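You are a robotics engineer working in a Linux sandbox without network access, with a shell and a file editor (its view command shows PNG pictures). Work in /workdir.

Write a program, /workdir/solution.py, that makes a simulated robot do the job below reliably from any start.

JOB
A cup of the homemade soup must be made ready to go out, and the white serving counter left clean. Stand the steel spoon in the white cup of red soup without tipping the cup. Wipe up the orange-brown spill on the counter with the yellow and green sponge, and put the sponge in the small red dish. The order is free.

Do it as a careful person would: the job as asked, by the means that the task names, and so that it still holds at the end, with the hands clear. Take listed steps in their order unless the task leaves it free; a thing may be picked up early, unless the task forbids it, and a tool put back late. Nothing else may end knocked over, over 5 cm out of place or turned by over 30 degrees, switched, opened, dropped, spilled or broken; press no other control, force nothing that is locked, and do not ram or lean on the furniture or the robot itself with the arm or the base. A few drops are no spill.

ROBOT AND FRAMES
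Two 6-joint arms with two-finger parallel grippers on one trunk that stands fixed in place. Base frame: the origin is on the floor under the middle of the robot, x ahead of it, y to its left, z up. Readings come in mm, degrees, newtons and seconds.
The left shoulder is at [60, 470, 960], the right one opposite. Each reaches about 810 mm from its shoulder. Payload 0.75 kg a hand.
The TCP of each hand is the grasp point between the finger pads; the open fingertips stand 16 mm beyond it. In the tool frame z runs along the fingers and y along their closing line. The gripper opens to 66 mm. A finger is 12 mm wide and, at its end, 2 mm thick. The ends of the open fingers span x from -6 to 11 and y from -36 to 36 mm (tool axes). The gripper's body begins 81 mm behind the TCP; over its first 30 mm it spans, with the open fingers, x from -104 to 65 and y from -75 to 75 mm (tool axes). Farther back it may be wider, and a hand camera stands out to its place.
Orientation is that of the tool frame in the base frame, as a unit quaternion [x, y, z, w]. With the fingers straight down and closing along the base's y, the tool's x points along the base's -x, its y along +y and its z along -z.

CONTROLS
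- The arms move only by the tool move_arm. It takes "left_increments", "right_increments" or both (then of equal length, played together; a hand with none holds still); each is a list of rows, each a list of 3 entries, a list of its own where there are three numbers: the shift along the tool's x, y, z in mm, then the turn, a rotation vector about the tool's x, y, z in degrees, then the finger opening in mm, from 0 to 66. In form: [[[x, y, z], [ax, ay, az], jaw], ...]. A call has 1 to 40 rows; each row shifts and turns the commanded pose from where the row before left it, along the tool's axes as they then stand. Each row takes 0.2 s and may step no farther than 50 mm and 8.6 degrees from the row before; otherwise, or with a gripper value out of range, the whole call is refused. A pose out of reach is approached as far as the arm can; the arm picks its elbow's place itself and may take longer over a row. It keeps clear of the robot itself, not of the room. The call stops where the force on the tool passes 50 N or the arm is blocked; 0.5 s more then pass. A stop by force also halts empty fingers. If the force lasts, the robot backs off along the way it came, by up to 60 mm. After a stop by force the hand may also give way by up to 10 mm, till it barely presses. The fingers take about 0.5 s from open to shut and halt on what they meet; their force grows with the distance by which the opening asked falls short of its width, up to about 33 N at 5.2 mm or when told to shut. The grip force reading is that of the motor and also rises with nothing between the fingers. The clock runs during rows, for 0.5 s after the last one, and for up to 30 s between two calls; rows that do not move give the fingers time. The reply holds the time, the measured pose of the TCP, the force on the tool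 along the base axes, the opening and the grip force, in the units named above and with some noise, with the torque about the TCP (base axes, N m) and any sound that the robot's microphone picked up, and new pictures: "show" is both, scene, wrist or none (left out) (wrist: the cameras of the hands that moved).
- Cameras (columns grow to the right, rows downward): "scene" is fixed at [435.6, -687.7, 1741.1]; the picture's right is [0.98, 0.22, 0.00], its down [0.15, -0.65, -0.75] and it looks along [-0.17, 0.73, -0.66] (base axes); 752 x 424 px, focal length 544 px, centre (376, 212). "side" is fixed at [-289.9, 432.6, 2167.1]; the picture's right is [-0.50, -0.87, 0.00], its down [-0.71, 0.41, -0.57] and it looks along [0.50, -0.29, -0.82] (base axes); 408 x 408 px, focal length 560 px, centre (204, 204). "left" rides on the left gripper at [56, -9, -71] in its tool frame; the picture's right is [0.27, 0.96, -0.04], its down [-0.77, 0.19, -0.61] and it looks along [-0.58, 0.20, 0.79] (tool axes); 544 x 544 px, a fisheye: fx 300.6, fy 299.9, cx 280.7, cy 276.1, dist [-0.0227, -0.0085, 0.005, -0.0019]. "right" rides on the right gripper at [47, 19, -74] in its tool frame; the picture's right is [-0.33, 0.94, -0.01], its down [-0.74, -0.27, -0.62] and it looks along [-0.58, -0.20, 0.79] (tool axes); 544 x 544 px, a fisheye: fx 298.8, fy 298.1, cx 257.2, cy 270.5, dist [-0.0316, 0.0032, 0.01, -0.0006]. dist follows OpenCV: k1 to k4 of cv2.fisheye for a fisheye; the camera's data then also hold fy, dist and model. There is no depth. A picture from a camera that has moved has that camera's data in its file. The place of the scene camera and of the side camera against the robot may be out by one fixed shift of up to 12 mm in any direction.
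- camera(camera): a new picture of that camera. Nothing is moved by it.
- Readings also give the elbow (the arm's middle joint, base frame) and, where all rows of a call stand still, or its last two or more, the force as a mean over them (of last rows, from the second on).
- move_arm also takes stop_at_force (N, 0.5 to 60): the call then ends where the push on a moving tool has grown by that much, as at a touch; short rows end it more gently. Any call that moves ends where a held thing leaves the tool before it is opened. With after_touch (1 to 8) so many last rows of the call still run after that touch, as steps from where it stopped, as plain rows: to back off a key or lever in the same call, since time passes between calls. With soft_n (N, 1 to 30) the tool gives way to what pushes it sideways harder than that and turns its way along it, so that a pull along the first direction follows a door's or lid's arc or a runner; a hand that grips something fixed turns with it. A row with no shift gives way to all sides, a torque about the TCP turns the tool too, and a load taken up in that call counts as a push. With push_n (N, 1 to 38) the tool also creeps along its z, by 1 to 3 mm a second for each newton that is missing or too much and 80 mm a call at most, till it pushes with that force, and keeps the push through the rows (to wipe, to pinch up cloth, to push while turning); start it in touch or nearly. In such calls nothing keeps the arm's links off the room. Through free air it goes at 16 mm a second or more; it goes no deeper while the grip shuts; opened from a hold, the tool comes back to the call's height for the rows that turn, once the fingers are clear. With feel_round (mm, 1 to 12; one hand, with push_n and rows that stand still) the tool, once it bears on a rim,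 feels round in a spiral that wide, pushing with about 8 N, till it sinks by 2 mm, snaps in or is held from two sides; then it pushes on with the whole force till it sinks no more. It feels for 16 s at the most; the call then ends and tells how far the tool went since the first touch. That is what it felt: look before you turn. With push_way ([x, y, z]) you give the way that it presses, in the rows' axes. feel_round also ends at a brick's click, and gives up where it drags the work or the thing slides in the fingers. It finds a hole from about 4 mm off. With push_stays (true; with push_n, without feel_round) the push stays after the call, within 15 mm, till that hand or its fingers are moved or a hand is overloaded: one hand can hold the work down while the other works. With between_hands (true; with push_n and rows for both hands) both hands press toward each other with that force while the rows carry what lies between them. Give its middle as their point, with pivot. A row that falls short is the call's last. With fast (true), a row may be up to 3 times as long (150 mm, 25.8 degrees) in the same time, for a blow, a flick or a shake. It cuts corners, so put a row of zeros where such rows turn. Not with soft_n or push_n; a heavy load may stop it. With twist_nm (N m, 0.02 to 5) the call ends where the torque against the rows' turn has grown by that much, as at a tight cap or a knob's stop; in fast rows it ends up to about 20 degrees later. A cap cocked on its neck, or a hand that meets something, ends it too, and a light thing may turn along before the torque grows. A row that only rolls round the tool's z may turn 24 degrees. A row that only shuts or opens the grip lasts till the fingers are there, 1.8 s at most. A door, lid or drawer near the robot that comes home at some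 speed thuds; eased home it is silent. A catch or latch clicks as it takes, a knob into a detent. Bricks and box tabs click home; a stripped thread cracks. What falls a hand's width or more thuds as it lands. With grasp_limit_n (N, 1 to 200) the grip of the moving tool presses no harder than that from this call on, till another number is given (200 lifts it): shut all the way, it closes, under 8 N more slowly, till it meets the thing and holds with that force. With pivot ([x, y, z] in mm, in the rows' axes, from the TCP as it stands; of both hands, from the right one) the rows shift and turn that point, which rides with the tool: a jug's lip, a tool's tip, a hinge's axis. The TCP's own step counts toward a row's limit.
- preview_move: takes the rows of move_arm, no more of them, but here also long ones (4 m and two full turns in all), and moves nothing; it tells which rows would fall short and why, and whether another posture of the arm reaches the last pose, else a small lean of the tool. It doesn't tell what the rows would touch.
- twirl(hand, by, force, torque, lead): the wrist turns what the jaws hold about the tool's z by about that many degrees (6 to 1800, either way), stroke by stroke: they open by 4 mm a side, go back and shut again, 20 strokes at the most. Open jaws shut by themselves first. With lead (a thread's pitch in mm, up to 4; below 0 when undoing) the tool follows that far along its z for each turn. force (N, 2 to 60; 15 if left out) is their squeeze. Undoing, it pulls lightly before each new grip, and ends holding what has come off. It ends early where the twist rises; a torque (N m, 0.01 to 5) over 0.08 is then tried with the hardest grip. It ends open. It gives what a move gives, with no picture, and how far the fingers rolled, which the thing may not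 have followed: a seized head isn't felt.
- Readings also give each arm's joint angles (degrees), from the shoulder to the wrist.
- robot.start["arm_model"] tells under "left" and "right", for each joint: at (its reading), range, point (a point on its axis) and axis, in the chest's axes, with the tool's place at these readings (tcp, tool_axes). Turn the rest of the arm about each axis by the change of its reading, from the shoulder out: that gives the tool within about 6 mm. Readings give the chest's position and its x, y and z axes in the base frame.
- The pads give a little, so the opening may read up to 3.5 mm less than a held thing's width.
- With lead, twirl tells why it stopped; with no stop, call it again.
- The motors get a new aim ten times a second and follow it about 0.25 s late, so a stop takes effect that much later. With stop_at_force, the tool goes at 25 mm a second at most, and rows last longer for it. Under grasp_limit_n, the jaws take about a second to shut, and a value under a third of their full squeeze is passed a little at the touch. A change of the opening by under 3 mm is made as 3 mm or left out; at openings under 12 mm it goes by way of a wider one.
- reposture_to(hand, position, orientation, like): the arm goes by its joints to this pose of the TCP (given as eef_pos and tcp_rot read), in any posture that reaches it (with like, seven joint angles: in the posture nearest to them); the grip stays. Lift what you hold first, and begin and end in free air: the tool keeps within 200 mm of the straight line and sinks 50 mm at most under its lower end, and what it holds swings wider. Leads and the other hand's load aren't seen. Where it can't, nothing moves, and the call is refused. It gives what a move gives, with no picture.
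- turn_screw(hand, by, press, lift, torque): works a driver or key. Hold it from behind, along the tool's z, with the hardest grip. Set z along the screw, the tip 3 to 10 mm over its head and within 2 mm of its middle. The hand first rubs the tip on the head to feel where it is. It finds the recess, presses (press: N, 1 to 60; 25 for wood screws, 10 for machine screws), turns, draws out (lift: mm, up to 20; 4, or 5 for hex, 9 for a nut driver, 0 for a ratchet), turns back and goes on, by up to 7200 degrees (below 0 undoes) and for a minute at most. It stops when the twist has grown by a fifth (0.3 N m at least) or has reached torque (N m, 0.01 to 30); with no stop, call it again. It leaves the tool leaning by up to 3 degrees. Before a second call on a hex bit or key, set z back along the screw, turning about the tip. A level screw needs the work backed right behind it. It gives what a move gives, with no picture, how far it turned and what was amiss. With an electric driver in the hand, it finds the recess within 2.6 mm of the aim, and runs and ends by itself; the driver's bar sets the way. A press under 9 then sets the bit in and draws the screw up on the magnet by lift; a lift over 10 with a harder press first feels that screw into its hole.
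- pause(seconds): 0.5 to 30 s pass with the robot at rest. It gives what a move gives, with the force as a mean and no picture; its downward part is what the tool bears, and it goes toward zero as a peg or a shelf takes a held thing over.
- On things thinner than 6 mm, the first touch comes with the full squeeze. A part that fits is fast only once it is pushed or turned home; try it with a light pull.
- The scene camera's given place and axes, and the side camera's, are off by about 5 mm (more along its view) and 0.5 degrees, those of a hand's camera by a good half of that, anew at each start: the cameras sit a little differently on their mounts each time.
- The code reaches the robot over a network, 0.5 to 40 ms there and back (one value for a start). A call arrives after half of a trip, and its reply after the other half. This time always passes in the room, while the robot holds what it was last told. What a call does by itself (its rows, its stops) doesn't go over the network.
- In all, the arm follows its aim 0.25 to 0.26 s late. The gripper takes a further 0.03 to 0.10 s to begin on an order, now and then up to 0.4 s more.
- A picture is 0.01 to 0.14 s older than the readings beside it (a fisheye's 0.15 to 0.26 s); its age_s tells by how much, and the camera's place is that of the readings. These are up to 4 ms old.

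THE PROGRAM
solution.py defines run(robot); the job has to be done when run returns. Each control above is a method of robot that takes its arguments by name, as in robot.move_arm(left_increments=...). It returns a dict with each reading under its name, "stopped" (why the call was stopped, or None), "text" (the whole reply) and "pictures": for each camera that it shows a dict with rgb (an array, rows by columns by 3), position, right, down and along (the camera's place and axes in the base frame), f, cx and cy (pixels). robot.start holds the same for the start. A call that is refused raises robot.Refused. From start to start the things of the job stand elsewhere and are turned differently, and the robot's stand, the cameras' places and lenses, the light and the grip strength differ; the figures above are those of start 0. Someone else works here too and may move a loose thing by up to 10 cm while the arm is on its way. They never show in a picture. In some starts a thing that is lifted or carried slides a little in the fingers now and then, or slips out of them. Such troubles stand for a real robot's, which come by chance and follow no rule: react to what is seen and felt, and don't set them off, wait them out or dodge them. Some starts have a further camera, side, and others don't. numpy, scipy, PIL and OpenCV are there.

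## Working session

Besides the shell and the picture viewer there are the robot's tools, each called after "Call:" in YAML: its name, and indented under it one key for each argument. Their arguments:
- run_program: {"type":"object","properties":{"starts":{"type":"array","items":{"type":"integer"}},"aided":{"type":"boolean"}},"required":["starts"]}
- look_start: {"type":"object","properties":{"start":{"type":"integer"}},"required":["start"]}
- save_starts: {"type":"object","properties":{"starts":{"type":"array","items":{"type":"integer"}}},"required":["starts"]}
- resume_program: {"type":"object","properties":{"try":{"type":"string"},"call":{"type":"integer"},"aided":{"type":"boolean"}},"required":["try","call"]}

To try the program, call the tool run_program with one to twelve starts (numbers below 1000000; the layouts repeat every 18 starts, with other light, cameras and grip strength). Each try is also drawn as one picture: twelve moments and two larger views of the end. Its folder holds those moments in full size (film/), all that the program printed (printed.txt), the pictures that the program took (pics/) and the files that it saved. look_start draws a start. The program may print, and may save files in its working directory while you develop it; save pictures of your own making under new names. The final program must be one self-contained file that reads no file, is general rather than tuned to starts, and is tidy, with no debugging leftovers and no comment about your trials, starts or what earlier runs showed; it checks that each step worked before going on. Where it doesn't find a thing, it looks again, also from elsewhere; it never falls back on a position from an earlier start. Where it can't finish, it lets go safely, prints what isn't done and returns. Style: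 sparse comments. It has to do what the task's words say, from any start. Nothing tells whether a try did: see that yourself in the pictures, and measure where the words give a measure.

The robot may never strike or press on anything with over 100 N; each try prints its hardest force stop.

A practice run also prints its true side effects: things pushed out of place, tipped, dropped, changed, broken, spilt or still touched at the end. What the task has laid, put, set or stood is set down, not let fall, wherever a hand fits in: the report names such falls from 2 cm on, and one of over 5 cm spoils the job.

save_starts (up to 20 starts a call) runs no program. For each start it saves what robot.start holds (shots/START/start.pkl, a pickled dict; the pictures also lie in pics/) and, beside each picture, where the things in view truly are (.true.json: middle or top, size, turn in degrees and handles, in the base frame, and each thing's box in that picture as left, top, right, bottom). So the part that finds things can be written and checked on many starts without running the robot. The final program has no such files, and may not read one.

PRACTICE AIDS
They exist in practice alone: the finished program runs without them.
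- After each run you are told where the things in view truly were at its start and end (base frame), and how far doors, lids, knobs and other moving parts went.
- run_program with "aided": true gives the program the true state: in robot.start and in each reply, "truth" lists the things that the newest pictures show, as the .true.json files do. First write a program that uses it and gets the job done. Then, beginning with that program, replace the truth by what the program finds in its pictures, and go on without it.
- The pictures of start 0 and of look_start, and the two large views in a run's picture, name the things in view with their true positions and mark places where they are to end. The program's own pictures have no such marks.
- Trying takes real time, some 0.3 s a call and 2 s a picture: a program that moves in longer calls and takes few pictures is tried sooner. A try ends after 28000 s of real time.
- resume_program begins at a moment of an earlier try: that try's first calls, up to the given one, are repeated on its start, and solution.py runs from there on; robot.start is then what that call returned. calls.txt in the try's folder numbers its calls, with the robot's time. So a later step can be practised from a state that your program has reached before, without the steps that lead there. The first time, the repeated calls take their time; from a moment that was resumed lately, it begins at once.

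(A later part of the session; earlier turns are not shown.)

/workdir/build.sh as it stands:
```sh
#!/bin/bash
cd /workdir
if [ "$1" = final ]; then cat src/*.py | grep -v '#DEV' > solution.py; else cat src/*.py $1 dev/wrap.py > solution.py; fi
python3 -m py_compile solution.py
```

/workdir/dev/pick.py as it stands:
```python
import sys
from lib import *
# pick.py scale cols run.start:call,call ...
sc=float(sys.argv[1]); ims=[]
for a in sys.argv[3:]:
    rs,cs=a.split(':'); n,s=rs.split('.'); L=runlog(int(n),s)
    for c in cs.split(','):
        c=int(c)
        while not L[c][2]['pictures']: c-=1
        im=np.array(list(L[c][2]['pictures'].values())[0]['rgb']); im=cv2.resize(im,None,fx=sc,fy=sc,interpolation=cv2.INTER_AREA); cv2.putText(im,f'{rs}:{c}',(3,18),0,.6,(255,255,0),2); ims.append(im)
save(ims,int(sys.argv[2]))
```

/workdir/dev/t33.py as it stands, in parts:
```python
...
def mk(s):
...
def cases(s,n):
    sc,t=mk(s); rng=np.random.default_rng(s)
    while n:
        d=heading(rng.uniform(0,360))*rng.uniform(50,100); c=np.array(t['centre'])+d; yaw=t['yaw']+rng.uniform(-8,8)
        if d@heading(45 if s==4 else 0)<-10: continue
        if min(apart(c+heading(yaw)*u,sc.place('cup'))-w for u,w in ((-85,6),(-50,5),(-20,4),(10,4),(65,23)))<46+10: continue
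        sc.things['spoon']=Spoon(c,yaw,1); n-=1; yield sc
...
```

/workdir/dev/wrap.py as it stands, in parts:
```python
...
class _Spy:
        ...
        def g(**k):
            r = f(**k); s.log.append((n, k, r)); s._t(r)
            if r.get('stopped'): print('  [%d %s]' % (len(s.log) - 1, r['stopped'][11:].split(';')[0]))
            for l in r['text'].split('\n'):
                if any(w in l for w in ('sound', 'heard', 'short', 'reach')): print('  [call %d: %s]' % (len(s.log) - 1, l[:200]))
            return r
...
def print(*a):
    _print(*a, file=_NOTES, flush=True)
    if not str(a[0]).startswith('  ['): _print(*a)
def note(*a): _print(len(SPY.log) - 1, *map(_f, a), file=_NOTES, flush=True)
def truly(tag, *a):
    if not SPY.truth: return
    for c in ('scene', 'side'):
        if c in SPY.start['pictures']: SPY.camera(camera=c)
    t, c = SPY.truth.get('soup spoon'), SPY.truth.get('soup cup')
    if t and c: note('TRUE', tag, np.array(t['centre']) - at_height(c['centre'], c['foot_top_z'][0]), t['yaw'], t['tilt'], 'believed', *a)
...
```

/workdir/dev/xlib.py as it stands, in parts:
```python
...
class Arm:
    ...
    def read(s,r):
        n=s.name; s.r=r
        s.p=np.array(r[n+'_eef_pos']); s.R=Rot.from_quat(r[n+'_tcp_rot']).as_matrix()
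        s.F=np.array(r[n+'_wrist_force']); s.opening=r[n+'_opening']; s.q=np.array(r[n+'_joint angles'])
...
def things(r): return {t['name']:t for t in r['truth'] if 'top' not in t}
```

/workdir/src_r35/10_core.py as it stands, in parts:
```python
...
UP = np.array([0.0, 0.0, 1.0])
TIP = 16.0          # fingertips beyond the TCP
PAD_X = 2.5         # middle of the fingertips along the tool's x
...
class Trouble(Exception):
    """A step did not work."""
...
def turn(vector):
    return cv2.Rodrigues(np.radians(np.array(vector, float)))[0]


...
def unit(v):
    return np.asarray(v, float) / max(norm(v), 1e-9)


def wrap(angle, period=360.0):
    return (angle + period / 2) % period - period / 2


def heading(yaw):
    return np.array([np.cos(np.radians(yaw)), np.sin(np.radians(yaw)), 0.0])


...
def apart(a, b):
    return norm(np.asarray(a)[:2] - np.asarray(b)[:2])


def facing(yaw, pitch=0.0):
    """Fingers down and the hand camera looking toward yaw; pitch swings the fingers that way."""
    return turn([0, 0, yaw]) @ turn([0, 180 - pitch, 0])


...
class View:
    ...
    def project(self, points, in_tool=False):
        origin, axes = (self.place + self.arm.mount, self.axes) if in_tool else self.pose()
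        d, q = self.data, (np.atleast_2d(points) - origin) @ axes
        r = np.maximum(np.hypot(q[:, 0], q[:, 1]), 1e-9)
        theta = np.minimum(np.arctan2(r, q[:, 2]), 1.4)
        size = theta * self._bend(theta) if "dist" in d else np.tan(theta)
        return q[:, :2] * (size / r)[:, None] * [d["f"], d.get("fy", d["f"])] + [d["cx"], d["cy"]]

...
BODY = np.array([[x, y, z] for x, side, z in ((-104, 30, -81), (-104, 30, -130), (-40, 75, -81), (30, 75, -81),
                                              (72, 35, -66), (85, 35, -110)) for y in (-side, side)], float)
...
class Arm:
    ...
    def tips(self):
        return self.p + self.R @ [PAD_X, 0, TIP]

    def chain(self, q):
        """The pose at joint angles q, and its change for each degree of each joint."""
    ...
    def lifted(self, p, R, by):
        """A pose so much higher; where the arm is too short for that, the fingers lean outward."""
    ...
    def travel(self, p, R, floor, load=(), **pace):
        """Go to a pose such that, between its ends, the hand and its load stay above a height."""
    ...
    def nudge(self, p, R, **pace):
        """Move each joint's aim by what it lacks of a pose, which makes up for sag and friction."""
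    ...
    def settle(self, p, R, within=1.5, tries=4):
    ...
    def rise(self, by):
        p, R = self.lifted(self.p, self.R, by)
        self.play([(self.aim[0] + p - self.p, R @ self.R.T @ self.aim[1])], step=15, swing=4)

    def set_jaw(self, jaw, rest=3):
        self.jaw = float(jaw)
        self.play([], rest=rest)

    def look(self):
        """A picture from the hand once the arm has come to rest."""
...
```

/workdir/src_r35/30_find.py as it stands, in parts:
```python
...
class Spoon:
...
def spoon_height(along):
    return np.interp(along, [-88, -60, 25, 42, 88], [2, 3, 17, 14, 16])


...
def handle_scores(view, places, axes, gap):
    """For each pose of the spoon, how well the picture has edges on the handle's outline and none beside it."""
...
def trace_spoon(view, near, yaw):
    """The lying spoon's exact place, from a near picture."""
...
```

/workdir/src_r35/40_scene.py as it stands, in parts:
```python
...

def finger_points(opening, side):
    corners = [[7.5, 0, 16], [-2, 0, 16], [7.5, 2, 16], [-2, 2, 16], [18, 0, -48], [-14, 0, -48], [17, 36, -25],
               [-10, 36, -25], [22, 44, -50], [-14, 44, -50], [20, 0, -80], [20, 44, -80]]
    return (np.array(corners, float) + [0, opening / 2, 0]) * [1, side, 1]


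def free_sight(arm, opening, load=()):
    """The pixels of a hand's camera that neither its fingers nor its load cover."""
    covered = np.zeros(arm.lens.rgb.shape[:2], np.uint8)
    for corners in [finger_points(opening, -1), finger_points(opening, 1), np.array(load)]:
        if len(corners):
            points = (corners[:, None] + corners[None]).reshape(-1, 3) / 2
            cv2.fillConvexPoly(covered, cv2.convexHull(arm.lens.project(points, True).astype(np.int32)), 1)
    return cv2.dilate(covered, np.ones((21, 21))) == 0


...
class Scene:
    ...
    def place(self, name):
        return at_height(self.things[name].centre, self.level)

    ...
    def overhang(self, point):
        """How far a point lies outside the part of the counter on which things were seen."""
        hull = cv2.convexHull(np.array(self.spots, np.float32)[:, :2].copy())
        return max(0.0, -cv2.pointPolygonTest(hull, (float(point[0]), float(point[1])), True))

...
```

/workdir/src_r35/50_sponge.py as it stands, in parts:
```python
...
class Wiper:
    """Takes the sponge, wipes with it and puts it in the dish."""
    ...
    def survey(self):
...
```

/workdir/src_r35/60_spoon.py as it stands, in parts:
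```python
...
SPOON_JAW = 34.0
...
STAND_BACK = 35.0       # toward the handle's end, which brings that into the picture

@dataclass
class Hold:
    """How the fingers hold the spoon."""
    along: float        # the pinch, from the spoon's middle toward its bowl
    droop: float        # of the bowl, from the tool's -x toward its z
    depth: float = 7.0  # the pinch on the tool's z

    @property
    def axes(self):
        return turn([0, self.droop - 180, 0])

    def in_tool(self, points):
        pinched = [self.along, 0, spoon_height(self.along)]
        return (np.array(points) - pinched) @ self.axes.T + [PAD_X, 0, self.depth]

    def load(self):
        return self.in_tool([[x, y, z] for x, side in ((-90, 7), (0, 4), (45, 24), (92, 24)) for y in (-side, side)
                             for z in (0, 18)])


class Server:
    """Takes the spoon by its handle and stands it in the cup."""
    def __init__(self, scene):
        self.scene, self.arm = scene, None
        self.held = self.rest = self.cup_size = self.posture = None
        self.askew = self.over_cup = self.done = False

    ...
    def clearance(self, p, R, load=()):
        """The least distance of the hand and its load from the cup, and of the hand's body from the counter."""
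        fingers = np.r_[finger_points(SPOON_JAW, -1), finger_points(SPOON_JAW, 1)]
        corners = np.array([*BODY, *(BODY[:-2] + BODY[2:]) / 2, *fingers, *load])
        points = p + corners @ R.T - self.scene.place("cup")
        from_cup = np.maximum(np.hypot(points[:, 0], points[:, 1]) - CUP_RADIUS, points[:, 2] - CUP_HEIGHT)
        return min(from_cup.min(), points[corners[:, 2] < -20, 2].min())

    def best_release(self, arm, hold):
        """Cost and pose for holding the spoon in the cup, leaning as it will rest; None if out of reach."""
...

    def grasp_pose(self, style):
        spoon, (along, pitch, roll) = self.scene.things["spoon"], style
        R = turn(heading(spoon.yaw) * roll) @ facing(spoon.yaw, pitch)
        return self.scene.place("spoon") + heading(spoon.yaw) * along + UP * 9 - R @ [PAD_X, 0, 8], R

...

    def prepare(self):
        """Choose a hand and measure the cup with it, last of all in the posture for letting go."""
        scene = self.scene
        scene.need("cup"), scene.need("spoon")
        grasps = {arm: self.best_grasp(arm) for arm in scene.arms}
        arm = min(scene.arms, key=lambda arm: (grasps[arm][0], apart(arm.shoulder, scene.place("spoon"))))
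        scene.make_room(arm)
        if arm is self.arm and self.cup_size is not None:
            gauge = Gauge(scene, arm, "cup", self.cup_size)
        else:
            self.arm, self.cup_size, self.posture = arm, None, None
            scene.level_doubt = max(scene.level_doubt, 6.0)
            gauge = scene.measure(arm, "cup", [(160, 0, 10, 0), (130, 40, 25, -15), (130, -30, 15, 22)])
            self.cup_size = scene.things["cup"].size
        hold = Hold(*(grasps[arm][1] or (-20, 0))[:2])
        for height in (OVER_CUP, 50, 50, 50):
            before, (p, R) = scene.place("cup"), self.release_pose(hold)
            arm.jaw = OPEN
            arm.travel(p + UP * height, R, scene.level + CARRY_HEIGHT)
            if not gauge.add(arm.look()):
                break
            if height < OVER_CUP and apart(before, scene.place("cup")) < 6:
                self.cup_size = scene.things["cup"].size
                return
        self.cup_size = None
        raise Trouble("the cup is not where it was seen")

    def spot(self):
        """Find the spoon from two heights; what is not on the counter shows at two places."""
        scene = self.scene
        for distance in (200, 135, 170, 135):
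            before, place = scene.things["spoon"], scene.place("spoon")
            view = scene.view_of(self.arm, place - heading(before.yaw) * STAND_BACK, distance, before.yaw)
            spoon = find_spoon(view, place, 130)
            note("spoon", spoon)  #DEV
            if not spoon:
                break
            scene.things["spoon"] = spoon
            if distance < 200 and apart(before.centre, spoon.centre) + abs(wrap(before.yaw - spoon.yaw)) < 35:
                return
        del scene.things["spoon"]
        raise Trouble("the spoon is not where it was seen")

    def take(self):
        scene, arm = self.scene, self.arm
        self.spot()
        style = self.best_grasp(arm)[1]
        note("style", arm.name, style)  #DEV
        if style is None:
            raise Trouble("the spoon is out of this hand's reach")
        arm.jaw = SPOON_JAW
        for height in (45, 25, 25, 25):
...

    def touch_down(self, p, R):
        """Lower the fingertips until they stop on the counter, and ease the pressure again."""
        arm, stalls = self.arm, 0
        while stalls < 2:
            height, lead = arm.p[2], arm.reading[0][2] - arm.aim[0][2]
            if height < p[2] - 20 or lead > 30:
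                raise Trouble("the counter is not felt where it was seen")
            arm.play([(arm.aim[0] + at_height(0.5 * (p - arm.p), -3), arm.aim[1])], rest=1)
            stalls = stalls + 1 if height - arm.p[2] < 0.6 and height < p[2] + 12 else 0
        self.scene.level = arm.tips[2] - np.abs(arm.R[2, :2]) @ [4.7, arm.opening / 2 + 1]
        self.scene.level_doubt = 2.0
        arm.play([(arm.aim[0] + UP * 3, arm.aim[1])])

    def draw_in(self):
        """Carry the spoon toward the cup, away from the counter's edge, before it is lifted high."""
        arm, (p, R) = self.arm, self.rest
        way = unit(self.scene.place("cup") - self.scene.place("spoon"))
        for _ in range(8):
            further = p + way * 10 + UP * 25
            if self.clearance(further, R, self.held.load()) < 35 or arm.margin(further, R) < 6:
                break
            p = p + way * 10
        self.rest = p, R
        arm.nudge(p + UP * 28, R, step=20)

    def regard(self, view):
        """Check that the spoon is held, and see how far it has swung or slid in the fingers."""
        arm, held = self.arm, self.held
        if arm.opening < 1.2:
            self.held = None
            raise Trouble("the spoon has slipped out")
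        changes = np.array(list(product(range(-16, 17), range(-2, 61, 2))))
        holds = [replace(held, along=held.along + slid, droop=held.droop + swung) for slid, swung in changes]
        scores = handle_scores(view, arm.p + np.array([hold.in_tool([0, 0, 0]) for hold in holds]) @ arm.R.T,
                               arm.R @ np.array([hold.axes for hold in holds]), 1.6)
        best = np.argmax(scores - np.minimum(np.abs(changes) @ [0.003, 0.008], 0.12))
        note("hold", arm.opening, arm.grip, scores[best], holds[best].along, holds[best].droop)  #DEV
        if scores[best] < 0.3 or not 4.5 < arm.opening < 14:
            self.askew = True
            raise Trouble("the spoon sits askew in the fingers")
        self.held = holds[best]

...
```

```bash
cd /workdir && python3 - <<'E'
p='src/40_scene.py'; s=open(p).read()
s=s.replace('''def finger_points(opening, side):''','''def filled(corners):
    """Some corners and the middles between them."""
    return np.unique((corners[:, None] + corners[None]).reshape(-1, 3) / 2, axis=0)


def finger_points(opening, side):''')
s=s.replace("    return (np.array(corners, float) + [0, opening / 2, 0]) * [1, side, 1]","    return filled((np.array(corners, float) + [0, opening / 2, 0]) * [1, side, 1])")
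s=s.replace('''    for corners in [finger_points(opening, -1), finger_points(opening, 1), np.array(load)]:
        if len(corners):
            points = (corners[:, None] + corners[None]).reshape(-1, 3) / 2
            cv2.fillConvexPoly(covered, cv2.convexHull(arm.lens.project(points, True).astype(np.int32)), 1)
''','''    for points in finger_points(opening, -1), finger_points(opening, 1), filled(np.array(load)):
        cv2.fillConvexPoly(covered, cv2.convexHull(arm.lens.project(points, True).astype(np.int32)), 1)
''').replace("def free_sight(arm, opening, load=()):","def free_sight(arm, opening, load):")
open(p,'w').write(s)

p='src/60_spoon.py'; s=open(p).read()
s=s.replace('''

@dataclass
class Hold:''','''HAND = np.r_[filled(BODY), finger_points(SPOON_JAW, -1), finger_points(SPOON_JAW, 1)]


@dataclass
class Grasp:
    """How the fingers come down on the lying spoon."""
    along: float        # the pinch, from the spoon's middle toward its bowl
    pitch: float
    roll: float

    @property
    def cost(self):
        return abs(self.along + 20) / 5 + abs(self.pitch) / 8 + abs(self.roll) / 2

    @property
    def balanced(self):
        return abs(self.along + 20) <= 15


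GRASPS = sorted((Grasp(along, pitch, roll) for along, pitch, roll
                 in product((-70, -50, -35, -20, -5, 10, 25), range(-40, 41, 10), range(-32, 33, 8))
                 if spoon_height(along) - 12.5 * abs(np.sin(np.radians(roll))) > 2), key=lambda grasp: grasp.cost)


@dataclass
class Hold:''')
s=s.replace('''    along: float        # the pinch, from the spoon's middle toward its bowl
    droop''','''    along: float
    droop''')
a=s.index("        fingers = np.r_[finger_points(SPOON_JAW"); b=s.index("        points = p + corners @ R.T")
s=s[:a]+"        corners = np.r_[HAND, filled(load)] if len(load) else HAND\n"+s[b:]
a=s.index("    def grasp_pose(self, style):"); b=s.index("    def prepare(self):")
s=s[:a]+'''    def grasp_pose(self, grasp):
        yaw = self.scene.things["spoon"].yaw
        R = turn(heading(yaw) * grasp.roll) @ facing(yaw, grasp.pitch)
        return self.scene.place("spoon") + heading(yaw) * grasp.along + UP * 9 - R @ [PAD_X, 0, 8], R

    def hover_pose(self, arm, grasp, height):
        """A pose over the grasp, if possible drawn back so that the handle's end is in the picture."""
        (p, R), way = self.grasp_pose(grasp), heading(self.scene.things["spoon"].yaw)
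        for back in np.linspace(np.clip(STAND_BACK + 20 + grasp.along, 0, 50), 0, 3):
            pose = arm.lifted(p - way * back, R, height)
            if pose[0][2] > p[2] + height - 1 and self.clearance(*pose) > 5:
                return pose
        return None

    def best_grasp(self, arm):
        """Cost and grasp from which the spoon can best be stood in the cup, or failing that be drawn nearer."""
        best, releases = (np.inf, None), {}
        for grasp in GRASPS:
            if grasp.cost >= best[0]:
                break
            p, R = self.grasp_pose(grasp)
            margin = min(arm.margin(p + UP * height, R) for height in (-15, 22))
            clearance = self.clearance(p, R) if margin > 3 else 0.0
            cost = grasp.cost + max(0, 12 - margin) / 2 + max(0, 18 - clearance) / 2
            if clearance > 5 and cost < best[0] and all(self.hover_pose(arm, grasp, height) for height in (25, 45)):
                hold = grasp.along, grasp.pitch
                if grasp.balanced and hold not in releases:
                    releases[hold] = self.best_release(arm, Hold(*hold))
                cost += releases[hold][0] if releases.get(hold) else 15 if grasp.balanced else 6
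                if cost < best[0]:
                    best = cost, grasp
        return best

'''+s[b:]
s=s.replace('''        hold = Hold(*(grasps[arm][1] or (-20, 0))[:2])
        for height''','''        hold = self.hold_from(self.best_grasp(arm)[1])
        if hold is None:
            return
        for height''')
s=s.replace('''    def prepare(self):''','''    def hold_from(self, grasp):
        """The hold that a grasp gives, if the spoon can be stood in the cup with it."""
        hold = grasp and grasp.balanced and Hold(grasp.along, grasp.pitch)
        return hold if hold and self.best_release(self.arm, hold) else None

    def prepare(self):''')
s=s.replace('''        grasps = {arm: self.best_grasp(arm) for arm in scene.arms}
        arm = min(scene.arms, key=lambda arm: (grasps[arm][0], apart(arm.shoulder, scene.place("spoon"))))
''','''        arm = min(scene.arms, key=lambda arm: (self.best_grasp(arm)[0], apart(arm.shoulder, scene.place("spoon"))))
''')
s=s.replace('''+ abs(wrap(before.yaw - spoon.yaw)) < 35:
                return''','''+ abs(wrap(before.yaw - spoon.yaw)) < 35:
                scene.spots.append(spoon.centre)
                return''')
a=s.index("    def take(self):"); b=s.index("    def touch_down(")
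s=s[:a]+'''    def hover(self, grasp):
        """Bring the fingers just over the handle and see exactly where it lies."""
        scene, arm = self.scene, self.arm
        arm.jaw = SPOON_JAW
        for height in (45, 25, 25, 25):
            before, pose = scene.things["spoon"], self.hover_pose(arm, grasp, height)
            if pose is None:
                raise Trouble("there is no room over the spoon")
            if height > 25:
                arm.travel(*pose, scene.level + 95)
            arm.settle(*pose, 3, 2)
            spoon = trace_spoon(arm.look(), scene.place("spoon"), before.yaw)
            note("spoon", spoon)  #DEV
            if not spoon:
                raise Trouble("the spoon is not under the hand")
            scene.things["spoon"] = spoon
            if height == 25 and apart(before.centre, spoon.centre) < 7:
                return
        raise Trouble("the spoon does not stay in its place")

    def take(self):
        scene, arm = self.scene, self.arm
        self.spot()
        cost, grasp = self.best_grasp(arm)
        note("style", arm.name, cost, grasp)  #DEV
        if grasp is None or cost > 8 + min(self.best_grasp(other)[0] for other in scene.arms):
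            raise Trouble("the spoon is out of this hand's reach")
        self.hover(grasp)
        self.over_cup = False
        p, R = self.grasp_pose(grasp)
        arm.settle(p + UP * 18, R, 2, 3)
        self.touch_down(p, R)
        if abs(grasp.roll) > 10:
            arm.set_jaw(16)
            self.touch_down(p, R)
        arm.set_jaw(0, 5)
        note("shut", arm.p - p, arm.opening, scene.level)  #DEV
        if arm.opening < 1.2:
            raise Trouble("the fingers have missed the handle")
        depth = (scene.level + spoon_height(grasp.along) - arm.tips[2]) / arm.R[2, 2] + TIP
        self.held, self.rest = Hold(grasp.along, grasp.pitch, np.clip(depth, 5, 13)), (arm.p, arm.R)
        if self.hold_from(grasp) is None or (arm.opening < 5 and grasp.roll):
            self.draw_clear()
            raise Trouble("the spoon had to be drawn to a better place first")
        if arm.opening < 5:
            self.held = None
            raise Trouble("the fingers have not caught the handle by its edges")
        arm.rise(30)
        self.regard(arm.look())
        self.draw_in()

'''+s[b:]
s=s.replace('''    def draw_in(self):''','''    def draw_clear(self):
        """Slide the spoon over the counter to where it can be taken better, and leave it there."""
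        scene, arm, (p, R) = self.scene, self.arm, self.rest
        spoon, load, options = scene.things["spoon"], self.held.load(), [(np.inf, np.zeros(3))]
        start, room, self.held = spoon.centre, min(self.clearance(p, R, load), 12) - 2, None
        for yaw, distance in product(range(0, 360, 30), (40, 80)):
            shift = heading(yaw) * distance
            spoon.centre = start + shift
            if scene.overhang(spoon.centre) < 15 and all(
                    self.clearance(p + shift * k, R, load) > room and arm.margin(p + shift * k, R) > 3 for k in (0.3, 0.6, 1)):
                cost = min(50, *(self.best_grasp(hand)[0] for hand in scene.arms))
                options.append((cost + apart(spoon.centre, arm.shoulder) / 100, shift))
        shift = min(options, key=lambda option: option[0])[1]
        note("draw", shift, sorted(round(cost, 1) for cost, _ in options))  #DEV
        spoon.centre = start + shift
        for k in np.linspace(0, 1, 6):
            arm.nudge(p + shift * k + UP * 5, R, step=8)
        arm.settle(p + shift + UP * 2, R, 2, 2)
        arm.set_jaw(SPOON_JAW, 4)

    def draw_in(self):''')
s=s.replace('''        scores = handle_scores(view, arm.p + np.array([hold.in_tool([0, 0, 0]) for hold in holds]) @ arm.R.T,
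                               arm.R @ np.array([hold.axes for hold in holds]), 1.6)
''','''        pinch, scores = arm.p + arm.R @ [PAD_X, 0, held.depth], 0.0
        for roll in (0, -35, 35):
            axes = arm.R @ np.array([hold.axes for hold in holds]) @ turn([roll, 0, 0])
            places = pinch - np.array([A @ hold.pinched for A, hold in zip(axes, holds)])
            scores = np.maximum(scores, handle_scores(view, places, axes, 1.6) - abs(roll) / 700)
''')
s=s.replace('''    def in_tool(self, points):
        pinched = [self.along, 0, spoon_height(self.along)]
        return (np.array(points) - pinched) @''','''    @property
    def pinched(self):
        return np.array([self.along, 0, spoon_height(self.along)])

    def in_tool(self, points):
        return (np.array(points) - self.pinched) @''')
open(p,'w').write(s)
E
./build.sh; cat dev/t25.py | head -40; cat dev/mkheld.py; cd dev; cat > t34.py <<'E'
from t33 import *
import time
def one(s):
    out=[]; sc,t=mk(s); sc.things['spoon']=Spoon(np.array(t['centre']),t['yaw'],1)
    import itertools
    for sc in itertools.chain([sc],cases(s,25)):
        v=Server(sc); t=time.time(); r=min((v.best_grasp(a) for a in sc.arms),key=lambda b:b[0]); out.append((*r,time.time()-t))
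    return out
R=Pool(2).map(one,range(18))
for s,r in enumerate(R): print(s,'%.1fs'%max(b[2] for b in r),[b[1] and (b[1].along,b[1].pitch,b[1].roll) for i,b in enumerate(r) if not i or not b[1] or b[1].cost>7])
E
python3 t34.py
```

```text
from lib import *
from types import SimpleNamespace as NS
D=pickle.load(open('heldset.pkl','rb')); ims=[]; G=float(sys.argv[1]); line=''
for d in D:
    if len(sys.argv)>2 and not d['tag'].startswith(sys.argv[2]): continue
    a=NS(reading=d['reading'],opening=d['opening'],offsets=d['offsets'],mount=d['mount']); v=View(d['pic'],a); t=d['t']
    p,R=corrected(*d['reading'],d['offsets']); c=R.T@(t['centre']-p)
    if d['first']:
        pitch=float(d['style'].split()[0]); A0=facing(0,pitch).T; m0=d['held']-A0[:,2]*9
        u0=(np.array([2.5,0,9])-m0)@A0[:,0]; grip=m0+A0@[u0,0,spoon_height(u0)]; line+='\n'
    C=[(th,s) for th in range(-10,71,2) for s in range(-28,13)]
    axes=np.array([A0@turn([0,th,0]) for th,s in C]); places=np.array([grip-A@[u0+s,0,spoon_height(u0+s)] for A,(th,s) in zip(axes,C)])
    sc=handle_scores(v,p+places@R.T,R@axes,G); k=sc.argmax(); pl,ax=p+R@places[k],R@axes[k]
    line+=('%s %.2f %s t%.0f/%d'%(d['tag'][3:],sc[k],C[k],np.degrees(np.arccos(ax[2,2])),t['tilt'])).ljust(34)
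    im=np.array(v.data['rgb']).copy()
    for q in v.project(pl+handle_outline(0).reshape(-1,3)@ax.T): cv2.circle(im,tuple(q.round().astype(int)),1,(255,0,255),-1)
    for an in range(0,360,15): cv2.circle(im,tuple(v.project(pl+ax@([65,0,16]+heading(an)*23))[0].round().astype(int)),1,(255,0,255),-1)
    im=im[:480,150:420].copy(); cv2.putText(im,d['tag'],(2,12),0,.4,(255,255,0)); ims.append(cv2.resize(im,None,fx=.7,fy=.7))
save(ims[:44],11); print(line)
from lib import *
import re
out=[]
for d in sorted(glob.glob('/workdir/runs/03*')+glob.glob('/workdir/runs/04*')):
    if not os.path.exists(d+'/log.pkl') or not os.path.exists(d+'/notes.txt'): continue
    L=pickle.load(open(d+'/log.pkl','rb')); N=open(d+'/notes.txt').read().split('\n')
    name=None;ref=None
    for l in N:
        m=re.match(r'(\d+) (cup) \d \[.*?\] \S+ \[.*?\] \[(.*?)\] miss (\S+)',l)
        if m and float(m[4])<1.6: o=np.array(m[3].split(),float)
        m=re.match(r'\d+ style (\w+) \((.*)\)',l)
        if m:
            name=m[1]; style=m[2]; a,V=views(L,name)
            for i in V:
                if V[i].opening>60: calibrate(a,V[i])
        m=re.match(r'(\d+) held \[(.*?)\]',l)
        if m: held=np.array(m[2].split(),float); first=True
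        m=re.match(r'(\d+) hold',l)
        if m and int(m[1]) in V:
            i=int(m[1]); t=[t for t in L[i][2].get('truth') or [] if t['name']=='soup spoon' and 'centre' in t]
            if t: out.append(dict(tag=d.split('/')[-1][1:].replace('start','')+':%d'%i,pic=V[i].data,reading=V[i].reading,opening=V[i].opening,offsets=o,mount=a.mount.copy(),t=t[0],style=style,held=held,first=first)); first=False
pickle.dump(out,open('heldset.pkl','wb')); print(len(out), a.limits, out[0]['t'])
0 0.2s [(-20, 0, 0)]
1 0.2s [(-20, 0, 0), (10, -10, 0), (10, -20, 0), (-35, 0, 16), (25, -20, 0), (-70, 10, 0), (10, -30, 0), (-70, 20, 0), (-70, 20, 0)]
2 0.2s [(-20, 0, 0), (10, -30, 0), (-20, -10, 16), (-50, 30, 0), (-20, -10, 16), (-50, 40, 0), (-20, -10, 16), (-50, 30, 0), (-50, 40, 0), (-50, 40, 0), (-50, 30, 0), (-50, 30, 0)]
3 0.2s [(-20, 0, 0), (25, -30, 0), (-70, 40, 0), (-50, 40, 0), (-50, 20, 0), (-70, 30, 0), (-50, 40, 0), (-50, 30, 0), (-70, 20, 0), (-35, 40, 0)]
4 0.1s [(-20, 0, 0), (-70, 10, 0), (-35, 40, 0), (25, -40, 0), (-70, 20, 0)]
5 0.4s [(-20, 0, 8)]
6 0.3s [(-20, -10, 0), (-20, -10, -24), (25, -30, 0), (-20, 0, -16), (-70, 30, 0), (-20, 10, -16), (10, -30, 0), (-20, -10, -16)]
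7 0.2s [(-20, -10, 0), (-20, -10, 16), (25, -20, 0), (25, -30, 0), (10, -30, 0), (10, -30, 0), (-20, -10, 24), (25, -20, 0), (10, -30, 0), (-20, 0, 16)]
8 0.1s [(-20, -10, 0)]
9 0.4s [(-20, 0, 0), (-50, 20, 0), (-50, 10, 0), (-50, 10, 0)]
10 0.2s [(-20, 0, 0)]
11 0.2s [(-20, 0, 0), (-20, -10, -16), (-20, 0, -24), (-20, -10, -16), (-70, 30, 0), (25, -30, 0), (-70, 30, 0), (-20, 0, -16), (-50, 40, 0), (-35, 40, 0), (25, -30, 0), (-20, 0, -16)]
12 0.2s [(-20, 0, 0), (-20, -10, 16), (-20, 0, 16), (-20, -10, 24), (-20, -20, 16), (-70, 0, 0), (-50, 40, 0), (-20, -10, 16), None]
13 0.2s [(-20, -10, 0), (-20, 0, 16), (-20, -10, 24), (-50, 30, 0), (-20, -10, 16), (-20, -10, 16), (-50, 40, 0), (10, -20, 0)]
14 0.1s [(-20, 0, 0)]
15 0.3s [(-20, 0, 0), (25, -20, 0), (-70, 30, 0), (-70, 20, 0), (10, -20, 0), (-20, 0, 16), (-70, 30, 0), (-20, 0, 16), (25, -20, 0), (-70, 20, 0)]
16 0.1s [(-20, 0, 0)]
17 0.2s [(-20, 0, 0), (-20, 0, -16), (10, -30, 0), (-20, 0, -24), (-20, -10, -16), (-20, 0, -16), (-20, -10, -16), (25, -30, 0), (-50, 40, 0)]
```

```bash
cd /workdir && python3 - <<'E'
p='src/60_spoon.py'; s=open(p).read()
s=s.replace('''        best, releases = (np.inf, None), {}
''','''        usual = min((self.best_release(hand, Hold(-20, 0)) or [20])[0] for hand in self.scene.arms)
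        best, releases = (np.inf, None), {}
''')
s=s.replace('''                cost += releases[hold][0] if releases.get(hold) else 15 if grasp.balanced else 6
''','''                if releases.get(hold):
                    cost += releases[hold][0]
                else:
                    cost += usual + 6 * (1 + grasp.balanced + self.draws)
''')
s=s.replace("        self.scene, self.arm = scene, None\n","        self.scene, self.arm, self.draws = scene, None, 0\n")
s=s.replace("        spoon.centre = start + shift\n        for k in","        spoon.centre, self.draws = start + shift, self.draws + 1\n        for k in")
open(p,'w').write(s)
E
cat > dev/nearcup.py <<'E'

def _survey(self):
    self.survey()
Wiper.work = _survey
_work = Server.work
def _near(self):
    if hasattr(self, 'moved'): return _work(self)
    global GRASPS
    keep = GRASPS; GRASPS = [g for g in keep if g.along == -70 and g.pitch >= 20]
    clear = Server.draw_clear
    def toward(self):
        self.moved = True
        scene, arm, (p, R) = self.scene, self.arm, self.rest
        load = self.held.load(); way = unit(scene.place('cup') - scene.place('spoon') - heading(scene.things['spoon'].yaw) * 25); shift = np.zeros(3)
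        while self.clearance(p + shift + way * 4, R, load) > 12 and arm.margin(p + shift + way * 4, R) > 5: shift = shift + way * 4
        for k in np.linspace(0, 1, 6): arm.nudge(p + shift * k + UP * 5, R, step=8)
        arm.settle(p + shift + UP * 2, R, 2, 2); arm.set_jaw(SPOON_JAW, 4); self.held = None
        scene.things['spoon'].centre = scene.things['spoon'].centre + shift
        truly('placed', shift)
    Server.draw_clear = toward
    try: _work(self)
    finally: GRASPS = keep; Server.draw_clear = clear
Server.work = _near
E
./build.sh dev/nearcup.py
```

```text
(no output)
```

Call:
run_program:
  starts: [2,4,7,11,15,17]
  aided: true

```text
start 2: the program ran to its end; ended at 179 s after 141 calls; force stops 0; side effects: sponge was laid on the spill, not wiped over it; picture: runs/036_start2/film.png
truly, at the start (base frame, mm): soup spoon middle [372.0, -99.0, 944.0], turned -84.0 degrees; soup cup top [500.0, -113.0, 941.0], turned -84.0 degrees; sponge middle [386.0, 228.0, 951.0]; sponge dish top [504.0, 324.0, 939.0], turned -27.0 degrees; soup cup middle [500.0, -113.0, 968.0], turned -84.0 degrees; red sponge dish middle [504.0, 324.0, 942.0], turned -27.0 degrees
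truly, at the end (base frame, mm): soup spoon middle [515.0, -150.0, 998.0], turned 112.0 degrees; soup cup top [500.0, -113.0, 941.0], turned -84.0 degrees; sponge middle [386.0, 228.0, 951.0]; sponge dish top [504.0, 324.0, 939.0], turned -27.0 degrees; red sponge dish middle [504.0, 324.0, 942.0], turned -27.0 degrees; mug middle [482.0, 721.0, 991.0], turned -29.0 degrees; cup rack middle [513.0, 799.0, 996.0], turned -89.0 degrees; mug middle [563.0, 782.0, 991.0], turned -89.0 degrees
Trouble: the spoon had to be drawn to a better place first
Not done: the spill is not wiped up; the sponge is not in the dish

start 4: the program ran to its end; ended at 138 s after 119 calls; force stops 0; side effects: sponge was laid on the spill, not wiped over it; picture: runs/036_start4/film.png
truly, at the start (base frame, mm): soup spoon middle [361.0, 464.0, 961.0], turned -56.0 degrees; soup cup top [448.0, 565.0, 958.0], turned -79.0 degrees; sponge middle [197.0, 706.0, 968.0]; sponge dish top [139.0, 837.0, 956.0], turned 116.0 degrees; soup cup middle [448.0, 565.0, 986.0], turned -79.0 degrees; far fridge door middle [642.0, -428.0, 1119.0], turned to 0.0 degrees (shut 0.0, open 110.0); near fridge door middle [229.0, -862.0, 1119.0], turned to 0.0 degrees (shut 0.0, open 110.0)
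truly, at the end (base frame, mm): soup spoon middle [472.0, 530.0, 1017.0], turned 123.0 degrees; soup cup top [448.0, 565.0, 958.0], turned -79.0 degrees; sponge middle [197.0, 706.0, 968.0]; sponge dish top [139.0, 837.0, 956.0], turned 116.0 degrees; soup cup middle [448.0, 565.0, 986.0], turned -79.0 degrees; far fridge door middle [642.0, -428.0, 1119.0], turned to 0.0 degrees (shut 0.0, open 110.0); near fridge door middle [229.0, -862.0, 1119.0], turned to 0.0 degrees (shut 0.0, open 110.0)
truly, parts that move: far fridge door turns from 0 (shut) to 110 (open) degrees: 0 at the start, 0 to 0 on the way, 0 at the end; near fridge door turns from 0 (shut) to 110 (open) degrees: 0 at the start, 0 to 0 on the way, 0 at the end
Trouble: the spoon had to be drawn to a better place first
Trouble: the spoon is not under the hand
Not done: the spill is not wiped up; the sponge is not in the dish

start 7: the program ran to its end; ended at 142 s after 122 calls; force stops 0; side effects: sponge was laid on the spill, not wiped over it; picture: runs/036_start7/film.png
truly, at the start (base frame, mm): soup spoon middle [392.0, -134.0, 928.0], turned -74.0 degrees; soup cup top [495.0, -12.0, 925.0], turned -89.0 degrees; sponge middle [357.0, 208.0, 935.0]; sponge dish top [345.0, 329.0, 923.0], turned -92.0 degrees; soup cup middle [495.0, -12.0, 952.0], turned -89.0 degrees; red sponge dish middle [345.0, 329.0, 926.0], turned -92.0 degrees
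truly, at the end (base frame, mm): soup spoon middle [509.0, 21.0, 983.0], turned -110.0 degrees; sponge middle [357.0, 208.0, 935.0]; sponge dish top [345.0, 329.0, 923.0], turned -92.0 degrees; red sponge dish middle [345.0, 329.0, 926.0], turned -92.0 degrees; mug middle [413.0, 718.0, 975.0], turned -28.0 degrees; cup rack middle [443.0, 796.0, 981.0], turned -88.0 degrees; mug middle [493.0, 780.0, 975.0], turned -88.0 degrees; mug middle [407.0, 872.0, 975.0], turned 32.0 degrees; brown serving tray middle [432.0, 835.0, 930.0], turned -88.0 degrees
Trouble: the spoon had to be drawn to a better place first
Not done: the spill is not wiped up; the sponge is not in the dish

start 11: the program ran to its end; ended at 140 s after 122 calls; force stops 0; side effects: sponge was laid on the spill, not wiped over it; picture: runs/036_start11/film.png
truly, at the start (base frame, mm): soup spoon middle [354.0, -124.0, 956.0], turned 92.0 degrees; soup cup top [507.0, -123.0, 953.0], turned 17.0 degrees; sponge middle [341.0, 242.0, 963.0]; sponge dish top [459.0, 378.0, 951.0], turned 31.0 degrees; red sponge dish middle [459.0, 378.0, 954.0], turned 31.0 degrees; soup cup middle [507.0, -123.0, 981.0], turned 17.0 degrees
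truly, at the end (base frame, mm): soup spoon middle [507.0, -165.0, 1012.0], turned 91.0 degrees; soup cup top [507.0, -123.0, 953.0], turned 17.0 degrees; sponge middle [341.0, 242.0, 963.0]; sponge dish top [459.0, 378.0, 951.0], turned 31.0 degrees; red sponge dish middle [459.0, 378.0, 954.0], turned 31.0 degrees; mug middle [427.0, 756.0, 1004.0], turned -27.0 degrees; cup rack middle [457.0, 836.0, 1010.0], turned -87.0 degrees; mug middle [508.0, 820.0, 1004.0], turned -87.0 degrees
Trouble: the spoon had to be drawn to a better place first
Not done: the spill is not wiped up; the sponge is not in the dish

start 15: the program ran to its end; ended at 160 s after 134 calls; force stops 0; side effects: sponge was laid on the spill, not wiped over it; picture: runs/036_start15/film.png
truly, at the start (base frame, mm): soup spoon middle [381.0, 18.0, 932.0], turned -85.0 degrees; soup cup top [517.0, 13.0, 929.0], turned -86.0 degrees; sponge middle [510.0, 331.0, 939.0]; sponge dish top [459.0, 528.0, 927.0], turned -69.0 degrees; red sponge dish middle [459.0, 528.0, 930.0], turned -69.0 degrees; far fridge door middle [11.0, -785.0, 1088.0], turned to 0.0 degrees (shut 0.0, open 110.0); mug middle [462.0, 836.0, 980.0], turned -26.0 degrees
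truly, at the end (base frame, mm): soup spoon middle [476.0, 4.0, 987.0], turned 10.0 degrees; soup cup top [516.0, 13.0, 929.0], turned -86.0 degrees; sponge middle [510.0, 331.0, 939.0]; sponge dish top [459.0, 528.0, 927.0], turned -69.0 degrees; red sponge dish middle [459.0, 528.0, 930.0], turned -69.0 degrees; far fridge door middle [11.0, -785.0, 1088.0], turned to 0.0 degrees (shut 0.0, open 110.0); mug middle [462.0, 836.0, 980.0], turned -26.0 degrees
truly, parts that move: far fridge door turns from 0 (shut) to 110 (open) degrees: 0 at the start, 0 to 0 on the way, 0 at the end
Trouble: the spoon had to be drawn to a better place first
Trouble: the spoon is not under the hand
Not done: the spill is not wiped up; the sponge is not in the dish

start 17: the program ran to its end; ended at 205 s after 182 calls; force stops 0; side effects: sponge was laid on the spill, not wiped over it; picture: runs/036_start17/film.png
truly, at the start (base frame, mm): soup spoon middle [357.0, -101.0, 943.0], turned 105.0 degrees; soup cup top [529.0, -84.0, 940.0], turned 58.0 degrees; sponge middle [352.0, 250.0, 950.0]; sponge dish top [373.0, 430.0, 938.0], turned 17.0 degrees; red sponge dish middle [373.0, 430.0, 941.0], turned 17.0 degrees; mug middle [434.0, 742.0, 990.0], turned -27.0 degrees
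truly, at the end (base frame, mm): soup spoon middle [526.0, -124.0, 997.0], turned 87.0 degrees; soup cup top [529.0, -83.0, 940.0], turned 58.0 degrees; sponge middle [352.0, 250.0, 950.0]; sponge dish top [373.0, 430.0, 938.0], turned 17.0 degrees; red sponge dish middle [373.0, 430.0, 941.0], turned 17.0 degrees; mug middle [434.0, 742.0, 990.0], turned -27.0 degrees; cup rack middle [462.0, 820.0, 996.0], turned -87.0 degrees; mug middle [512.0, 806.0, 990.0], turned -87.0 degrees
Trouble: the spoon had to be drawn to a better place first
Trouble: the spoon is not under the hand
Trouble: the spoon is not under the hand
Trouble: the spoon is not under the hand
Trouble: the spoon is not under the hand
Not done: the spill is not wiped up; the sponge is not in the dish
```

```bash
cd /workdir && for s in 2 4 7 11 15 17; do echo == $s;  grep -E 'spoon|style|shut|hold|TRUE|draw ' runs/036_start$s/notes.txt | sed 's/Grasp//;s/along=//;s/pitch=//;s/roll=//' | cut -c1-110 | tr '\n' ';'; echo; done
```

```text
== 2
28 spoon ([375.6 -105.3 937.0] 275.0 0.73);31 spoon ([375.6 -107.3 937.0] 275.0 0.68);31 style left 20.4 (-70, 20, 0);36 spoon ([372.7 -100.6 937.0] 277.0 0.49);40 spoon ([372.7 -100.6 937.0] 277.0 0.55);52 shut [2.8 1.0 2.2] 10.6 939.2;62 TRUE placed [-84.0 19.0 9.0] -83.0 2 believed [39.9 2.6 0.0];Trouble: the spoon had to be drawn to a better place first;84 spoon ([410.7 -80.0 944.4] 275.0 0.74);87 spoon ([410.7 -80.0 944.4] 275.0 0.68);87 style right 13.0 (-35, 10, 8);91 spoon ([415.6 -85.2 944.4] 280.0 0.39);94 spoon ([412.2 -88.8 944.4] 279.0 0.56);107 shut [-0.1 -0.2 2.1] 7.90 944.3;110 hold 7.90 22.6 0.58 -32 8;116 hold 8.10 21.8 0.64 -33 10;119 hold 8.10 22.0 0.85 -32 18;124 hold 8.10 22.1 0.68 -33 16;131 TRUE down [19.0 -35.0 77.0] 116.0 67 believed [18.6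 -32.6 72.1] 61.3;136 TRUE away [15.0 -37.0 63.0] 112.0 43 believed;
== 4
24 spoon ([362.5 472.7 953.1] 305.0 0.58);27 spoon ([362.5 470.7 953.1] 305.0 0.56);27 style left 18.8 (-70, 20, 0);30 spoon ([362.6 478.5 953.1] 309.0 0.54);33 spoon ([358.5 475.6 953.1] 305.0 0.65);43 shut [3.1 2.1 2.6] 10.7 955.2;54 TRUE placed [-57.0 -52.0 9.0] -58.0 0 believed [28.4 48.3 0.0];Trouble: the spoon had to be drawn to a better place first;59 spoon ([388.9 521.9 955.2] 305.0 0.76);62 spoon ([388.9 521.9 955.2] 305.0 0.67);62 style left 20.4 (-70, 30, 0);66 spoon None;Trouble: the spoon is not under the hand;71 spoon ([336.9 561.9 955.2] 300.0 0.68);74 spoon ([334.9 561.9 955.2] 305.0 0.70);74 style left 0.65 (-20, 0, 0);77 spoon ([334.6 560.5 955.2] 302.0 0.66);80 spoon ([335.1 559.6 955.2] 302.0 0.63);92 shut [0.4 0.0 -1.1] 7.30 954.8;95 hold 7.30 33.3 0.46 -17 -2;102 hold 7.30 33.1 0.69 -16 -4;109 TRUE down [25.0 -37.0 78.0] 122.0 56 believed [23.5 -39.3 79.0] 51.0;114 TRUE away [24.0 -35.0 65.0] 123.0 43 believed;
== 7
26 spoon ([400.3 -133.8 920.6] 290.0 0.69);30 spoon ([400.3 -135.8 920.6] 290.0 0.67);30 style right 21.8 (-70, 20, 0);34 spoon ([399.9 -142.1 920.6] 285.0 0.60);37 spoon ([397.2 -143.7 920.6] 283.0 0.48);49 shut [0.6 -0.5 2.7] 10.3 923.1;59 TRUE placed [-96.0 -111.0 9.0] -76.0 0 believed [9.2 13.1 0.0];Trouble: the spoon had to be drawn to a better place first;71 spoon ([408.5 -124.7 923.2] 285.0 0.71);74 spoon ([408.5 -124.7 923.2] 285.0 0.65);74 style right 2.68 (-20, -10, 0);78 spoon ([406.4 -133.4 923.2] 283.0 0.67);81 spoon ([405.4 -133.6 923.2] 282.0 0.79);96 shut [0.4 0.6 -1.4] 7.20 921.7;99 hold 7.20 29.1 0.57 -22 -8;104 hold 7.20 28.6 0.41 -19 -8;112 TRUE down [12.0 48.0 75.0] -105.0 55 believed [10.6 40.3 77.6] 51.2;117 TRUE away [17.0 38.0 64.0] -110.0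 43 believed;
== 11
25 spoon ([355.9 -120.9 951.3] 95.0 0.68);28 spoon ([353.9 -118.9 951.3] 95.0 0.66);28 style right 19.2 (-70, 20, 0);32 spoon ([354.1 -120.9 951.3] 94.0 0.50);35 spoon ([353.9 -118.9 951.3] 94.0 0.58);46 shut [2.8 -0.2 2.0] 11.0 953.0;56 TRUE placed [-76.0 -14.0 9.0] 94.0 0 believed [75.0 -12.3 0.0];Trouble: the spoon had to be drawn to a better place first;70 spoon ([434.9 -127.3 953.3] 95.0 0.67);73 spoon ([434.9 -129.3 953.3] 95.0 0.56);73 style right 17.2 (-35, 40, 0);77 spoon ([434.4 -135.3 953.3] 95.0 0.50);81 spoon ([435.5 -136.3 953.3] 94.0 0.55);95 shut [2.2 -0.8 0.7] 9.20 953.5;98 hold 9.20 21.9 0.77 -35 42;104 hold 9.20 22.0 0.75 -36 40;112 TRUE down [1.0 -45.0 78.0] 91.0 62 believed [0.3 -44.3 79.2] 61.1;117 TRUE away [0.0 -42.0 65.0] 91.0 43 believed;
== 15
24 spoon ([381.2 17.1 926.6] 275.0 0.62);27 spoon ([381.2 17.1 926.6] 275.0 0.60);27 style left 22.5 (-70, 20, 0);32 spoon ([378.1 17.9 926.6] 274.0 0.53);35 spoon ([379.5 13.0 926.6] 275.0 0.60);45 shut [3.2 0.1 3.8] 10.8 930.2;55 TRUE placed [-79.0 15.0 9.0] -86.0 4 believed [55.1 9.8 0.0];Trouble: the spoon had to be drawn to a better place first;66 spoon ([438.7 26.8 930.4] 275.0 0.80);69 spoon ([438.7 28.8 930.4] 270.0 0.75);69 style left 14.9 (-35, 40, 0);73 spoon None;Trouble: the spoon is not under the hand;84 spoon ([438.7 28.8 930.3] 275.0 0.77);87 spoon ([438.7 28.8 930.3] 275.0 0.77);87 style left 13.5 (-35, 30, 0);91 spoon ([442.6 29.2 930.3] 276.0 0.44);95 spoon ([436.6 29.0 930.3] 272.0 0.51);108 shut [3.0 0.5 1.4] 8.60 931.2;111 hold 8.60 22.0 0.76 -35 32;117 hold 8.40 22.1 0.82 -35 32;124 TRUE down [-40.0 -1.0 79.0] 3.00 69 believed [-41.1 0.0 77.5] 71.7;129 TRUE away [-40.0 -9.0 64.0] 10.0 43 believed;
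== 17
25 spoon ([361.9 -96.9 934.8] 105.0 0.58);28 spoon ([359.9 -94.9 934.8] 105.0 0.57);28 style right 21.0 (-70, 20, 0);32 spoon ([356.7 -94.8 934.8] 107.0 0.45);36 spoon ([356.4 -89.7 934.8] 105.0 0.50);46 shut [1.5 0.6 4.8] 10.0 939.3;56 TRUE placed [-75.0 -23.0 9.0] 105.0 0 believed [95.8 -6.3 0.0];Trouble: the spoon had to be drawn to a better place first;61 spoon ([456.2 -100.0 939.3] 105.0 0.67);64 spoon ([456.2 -102.0 939.3] 105.0 0.66);64 style right 18.5 (-35, 40, 0);68 spoon None;Trouble: the spoon is not under the hand;79 spoon ([458.2 -102.0 939.3] 105.0 0.67);82 spoon ([456.2 -102.0 939.3] 105.0 0.61);82 style right 18.3 (-35, 40, 0);86 spoon None;Trouble: the spoon is not under the hand;97 spoon ([458.2 -104.0 939.3] 105.0 0.67);100 spoon ([458.2 -104.0 939.3] 105.0 0.64);100 style right 17.6 (-35, 40, 0);104 spoon None;Trouble: the spoon is not under the hand;115 spoon ([458.2 -104.0 939.4] 105.0 0.69);118 spoon ([458.2 -104.0 939.4] 105.0 0.66);118 style right 17.8 (-35, 40, 0);122 spoon None;Trouble: the spoon is not under the hand;133 spoon ([458.2 -104.0 939.5] 105.0 0.67);136 spoon ([458.2 -106.0 939.5] 105.0 0.66);136 style right 17.0 (-35, 40, 0);141 spoon ([455.4 -103.6 939.5] 105.0 0.46);145 spoon ([458.4 -103.0 939.5] 103.0 0.50);156 shut [3.4 0.5 2.0] 8.20 941.7;159 hold 8.20 33.0 0.65 -35 42;165 hold 8.00 32.9 0.35 -45 42;172 TRUE down [-5.0 -51.0 80.0] 64.0 70 believed [-9.7 -39.7 76.4] 71.8;177 TRUE away [-3.0 -41.0 63.0] 87.0 43 believed;
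```

```bash
cd /workdir/dev && python3 pick.py .8 4 36.17:68,141,145,165 36.15:73,91 36.2:91 36.4:66; cat mkset.py t24.py
```

```text
from lib import *
import re
out=[]
for d in sorted(glob.glob('/workdir/runs/02[6-9]_*')+glob.glob('/workdir/runs/03*')):
    if not os.path.exists(d+'/log.pkl') or not os.path.exists(d+'/notes.txt'): continue
    L=pickle.load(open(d+'/log.pkl','rb')); N=open(d+'/notes.txt').read().split('\n')
    offs={}
    for l in N:
        m=re.match(r'(\d+) (cup|dish|sponge) \d \[.*?\] \S+ \[.*?\] \[(.*?)\] miss (\S+)',l)
        if m and float(m[4])<1.6: offs[int(m[1])]=np.array(m[3].split(),float)
    ids=[int(l.split()[0]) for l in N if re.match(r'\d+ spoon',l)]
    for name in ('left','right'):
        try: a,V=views(L,name)
        except Exception as e: continue
        o=np.zeros(6)
        for i in sorted(V):
            o=offs.get(i,o)
            if V[i].opening>60: calibrate(a,V[i])
            t=[t for t in L[i][2].get('truth') or [] if t['name']=='soup spoon' and 'centre' in t]
            if i in ids and t and t[0].get('tilt',0)<15:
                out.append(dict(tag=d.split('/')[-1][1:].replace('start','')+':%d'%i,pic=V[i].data,reading=V[i].reading,opening=V[i].opening,offsets=o,mount=a.mount.copy(),t=t[0]))
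pickle.dump(out,open('handset.pkl','wb')); print(len(out))
from lib import *
from types import SimpleNamespace as NS
D=pickle.load(open('handset.pkl','rb'))
for d in D:
    if d['tag'].startswith('31_13') and int(d['tag'].split(':')[1])>120: continue
    a=NS(reading=d['reading'],opening=d['opening'],offsets=d['offsets'],mount=d['mount']); v=View(d['pic'],a); t=d['t']
    c=at_height(t['centre'],t['foot_top_z'][0]); h=v.pose()[0][2]-c[2]
    if h>180: continue
    s=trace_spoon(v,c,t['yaw']); c=s.centre
    print(d['tag'],'%.2f |'%s.score,' '.join('%.2f'%getattr(trace_spoon(v,c+heading(t['yaw'])*a+heading(t['yaw']+90)*b,t['yaw']+y),'score',0) for a,b,y in ((40,0,0),(65,0,0),(-40,0,0),(-65,0,0),(0,35,0),(0,-35,0),(0,0,20))))
```

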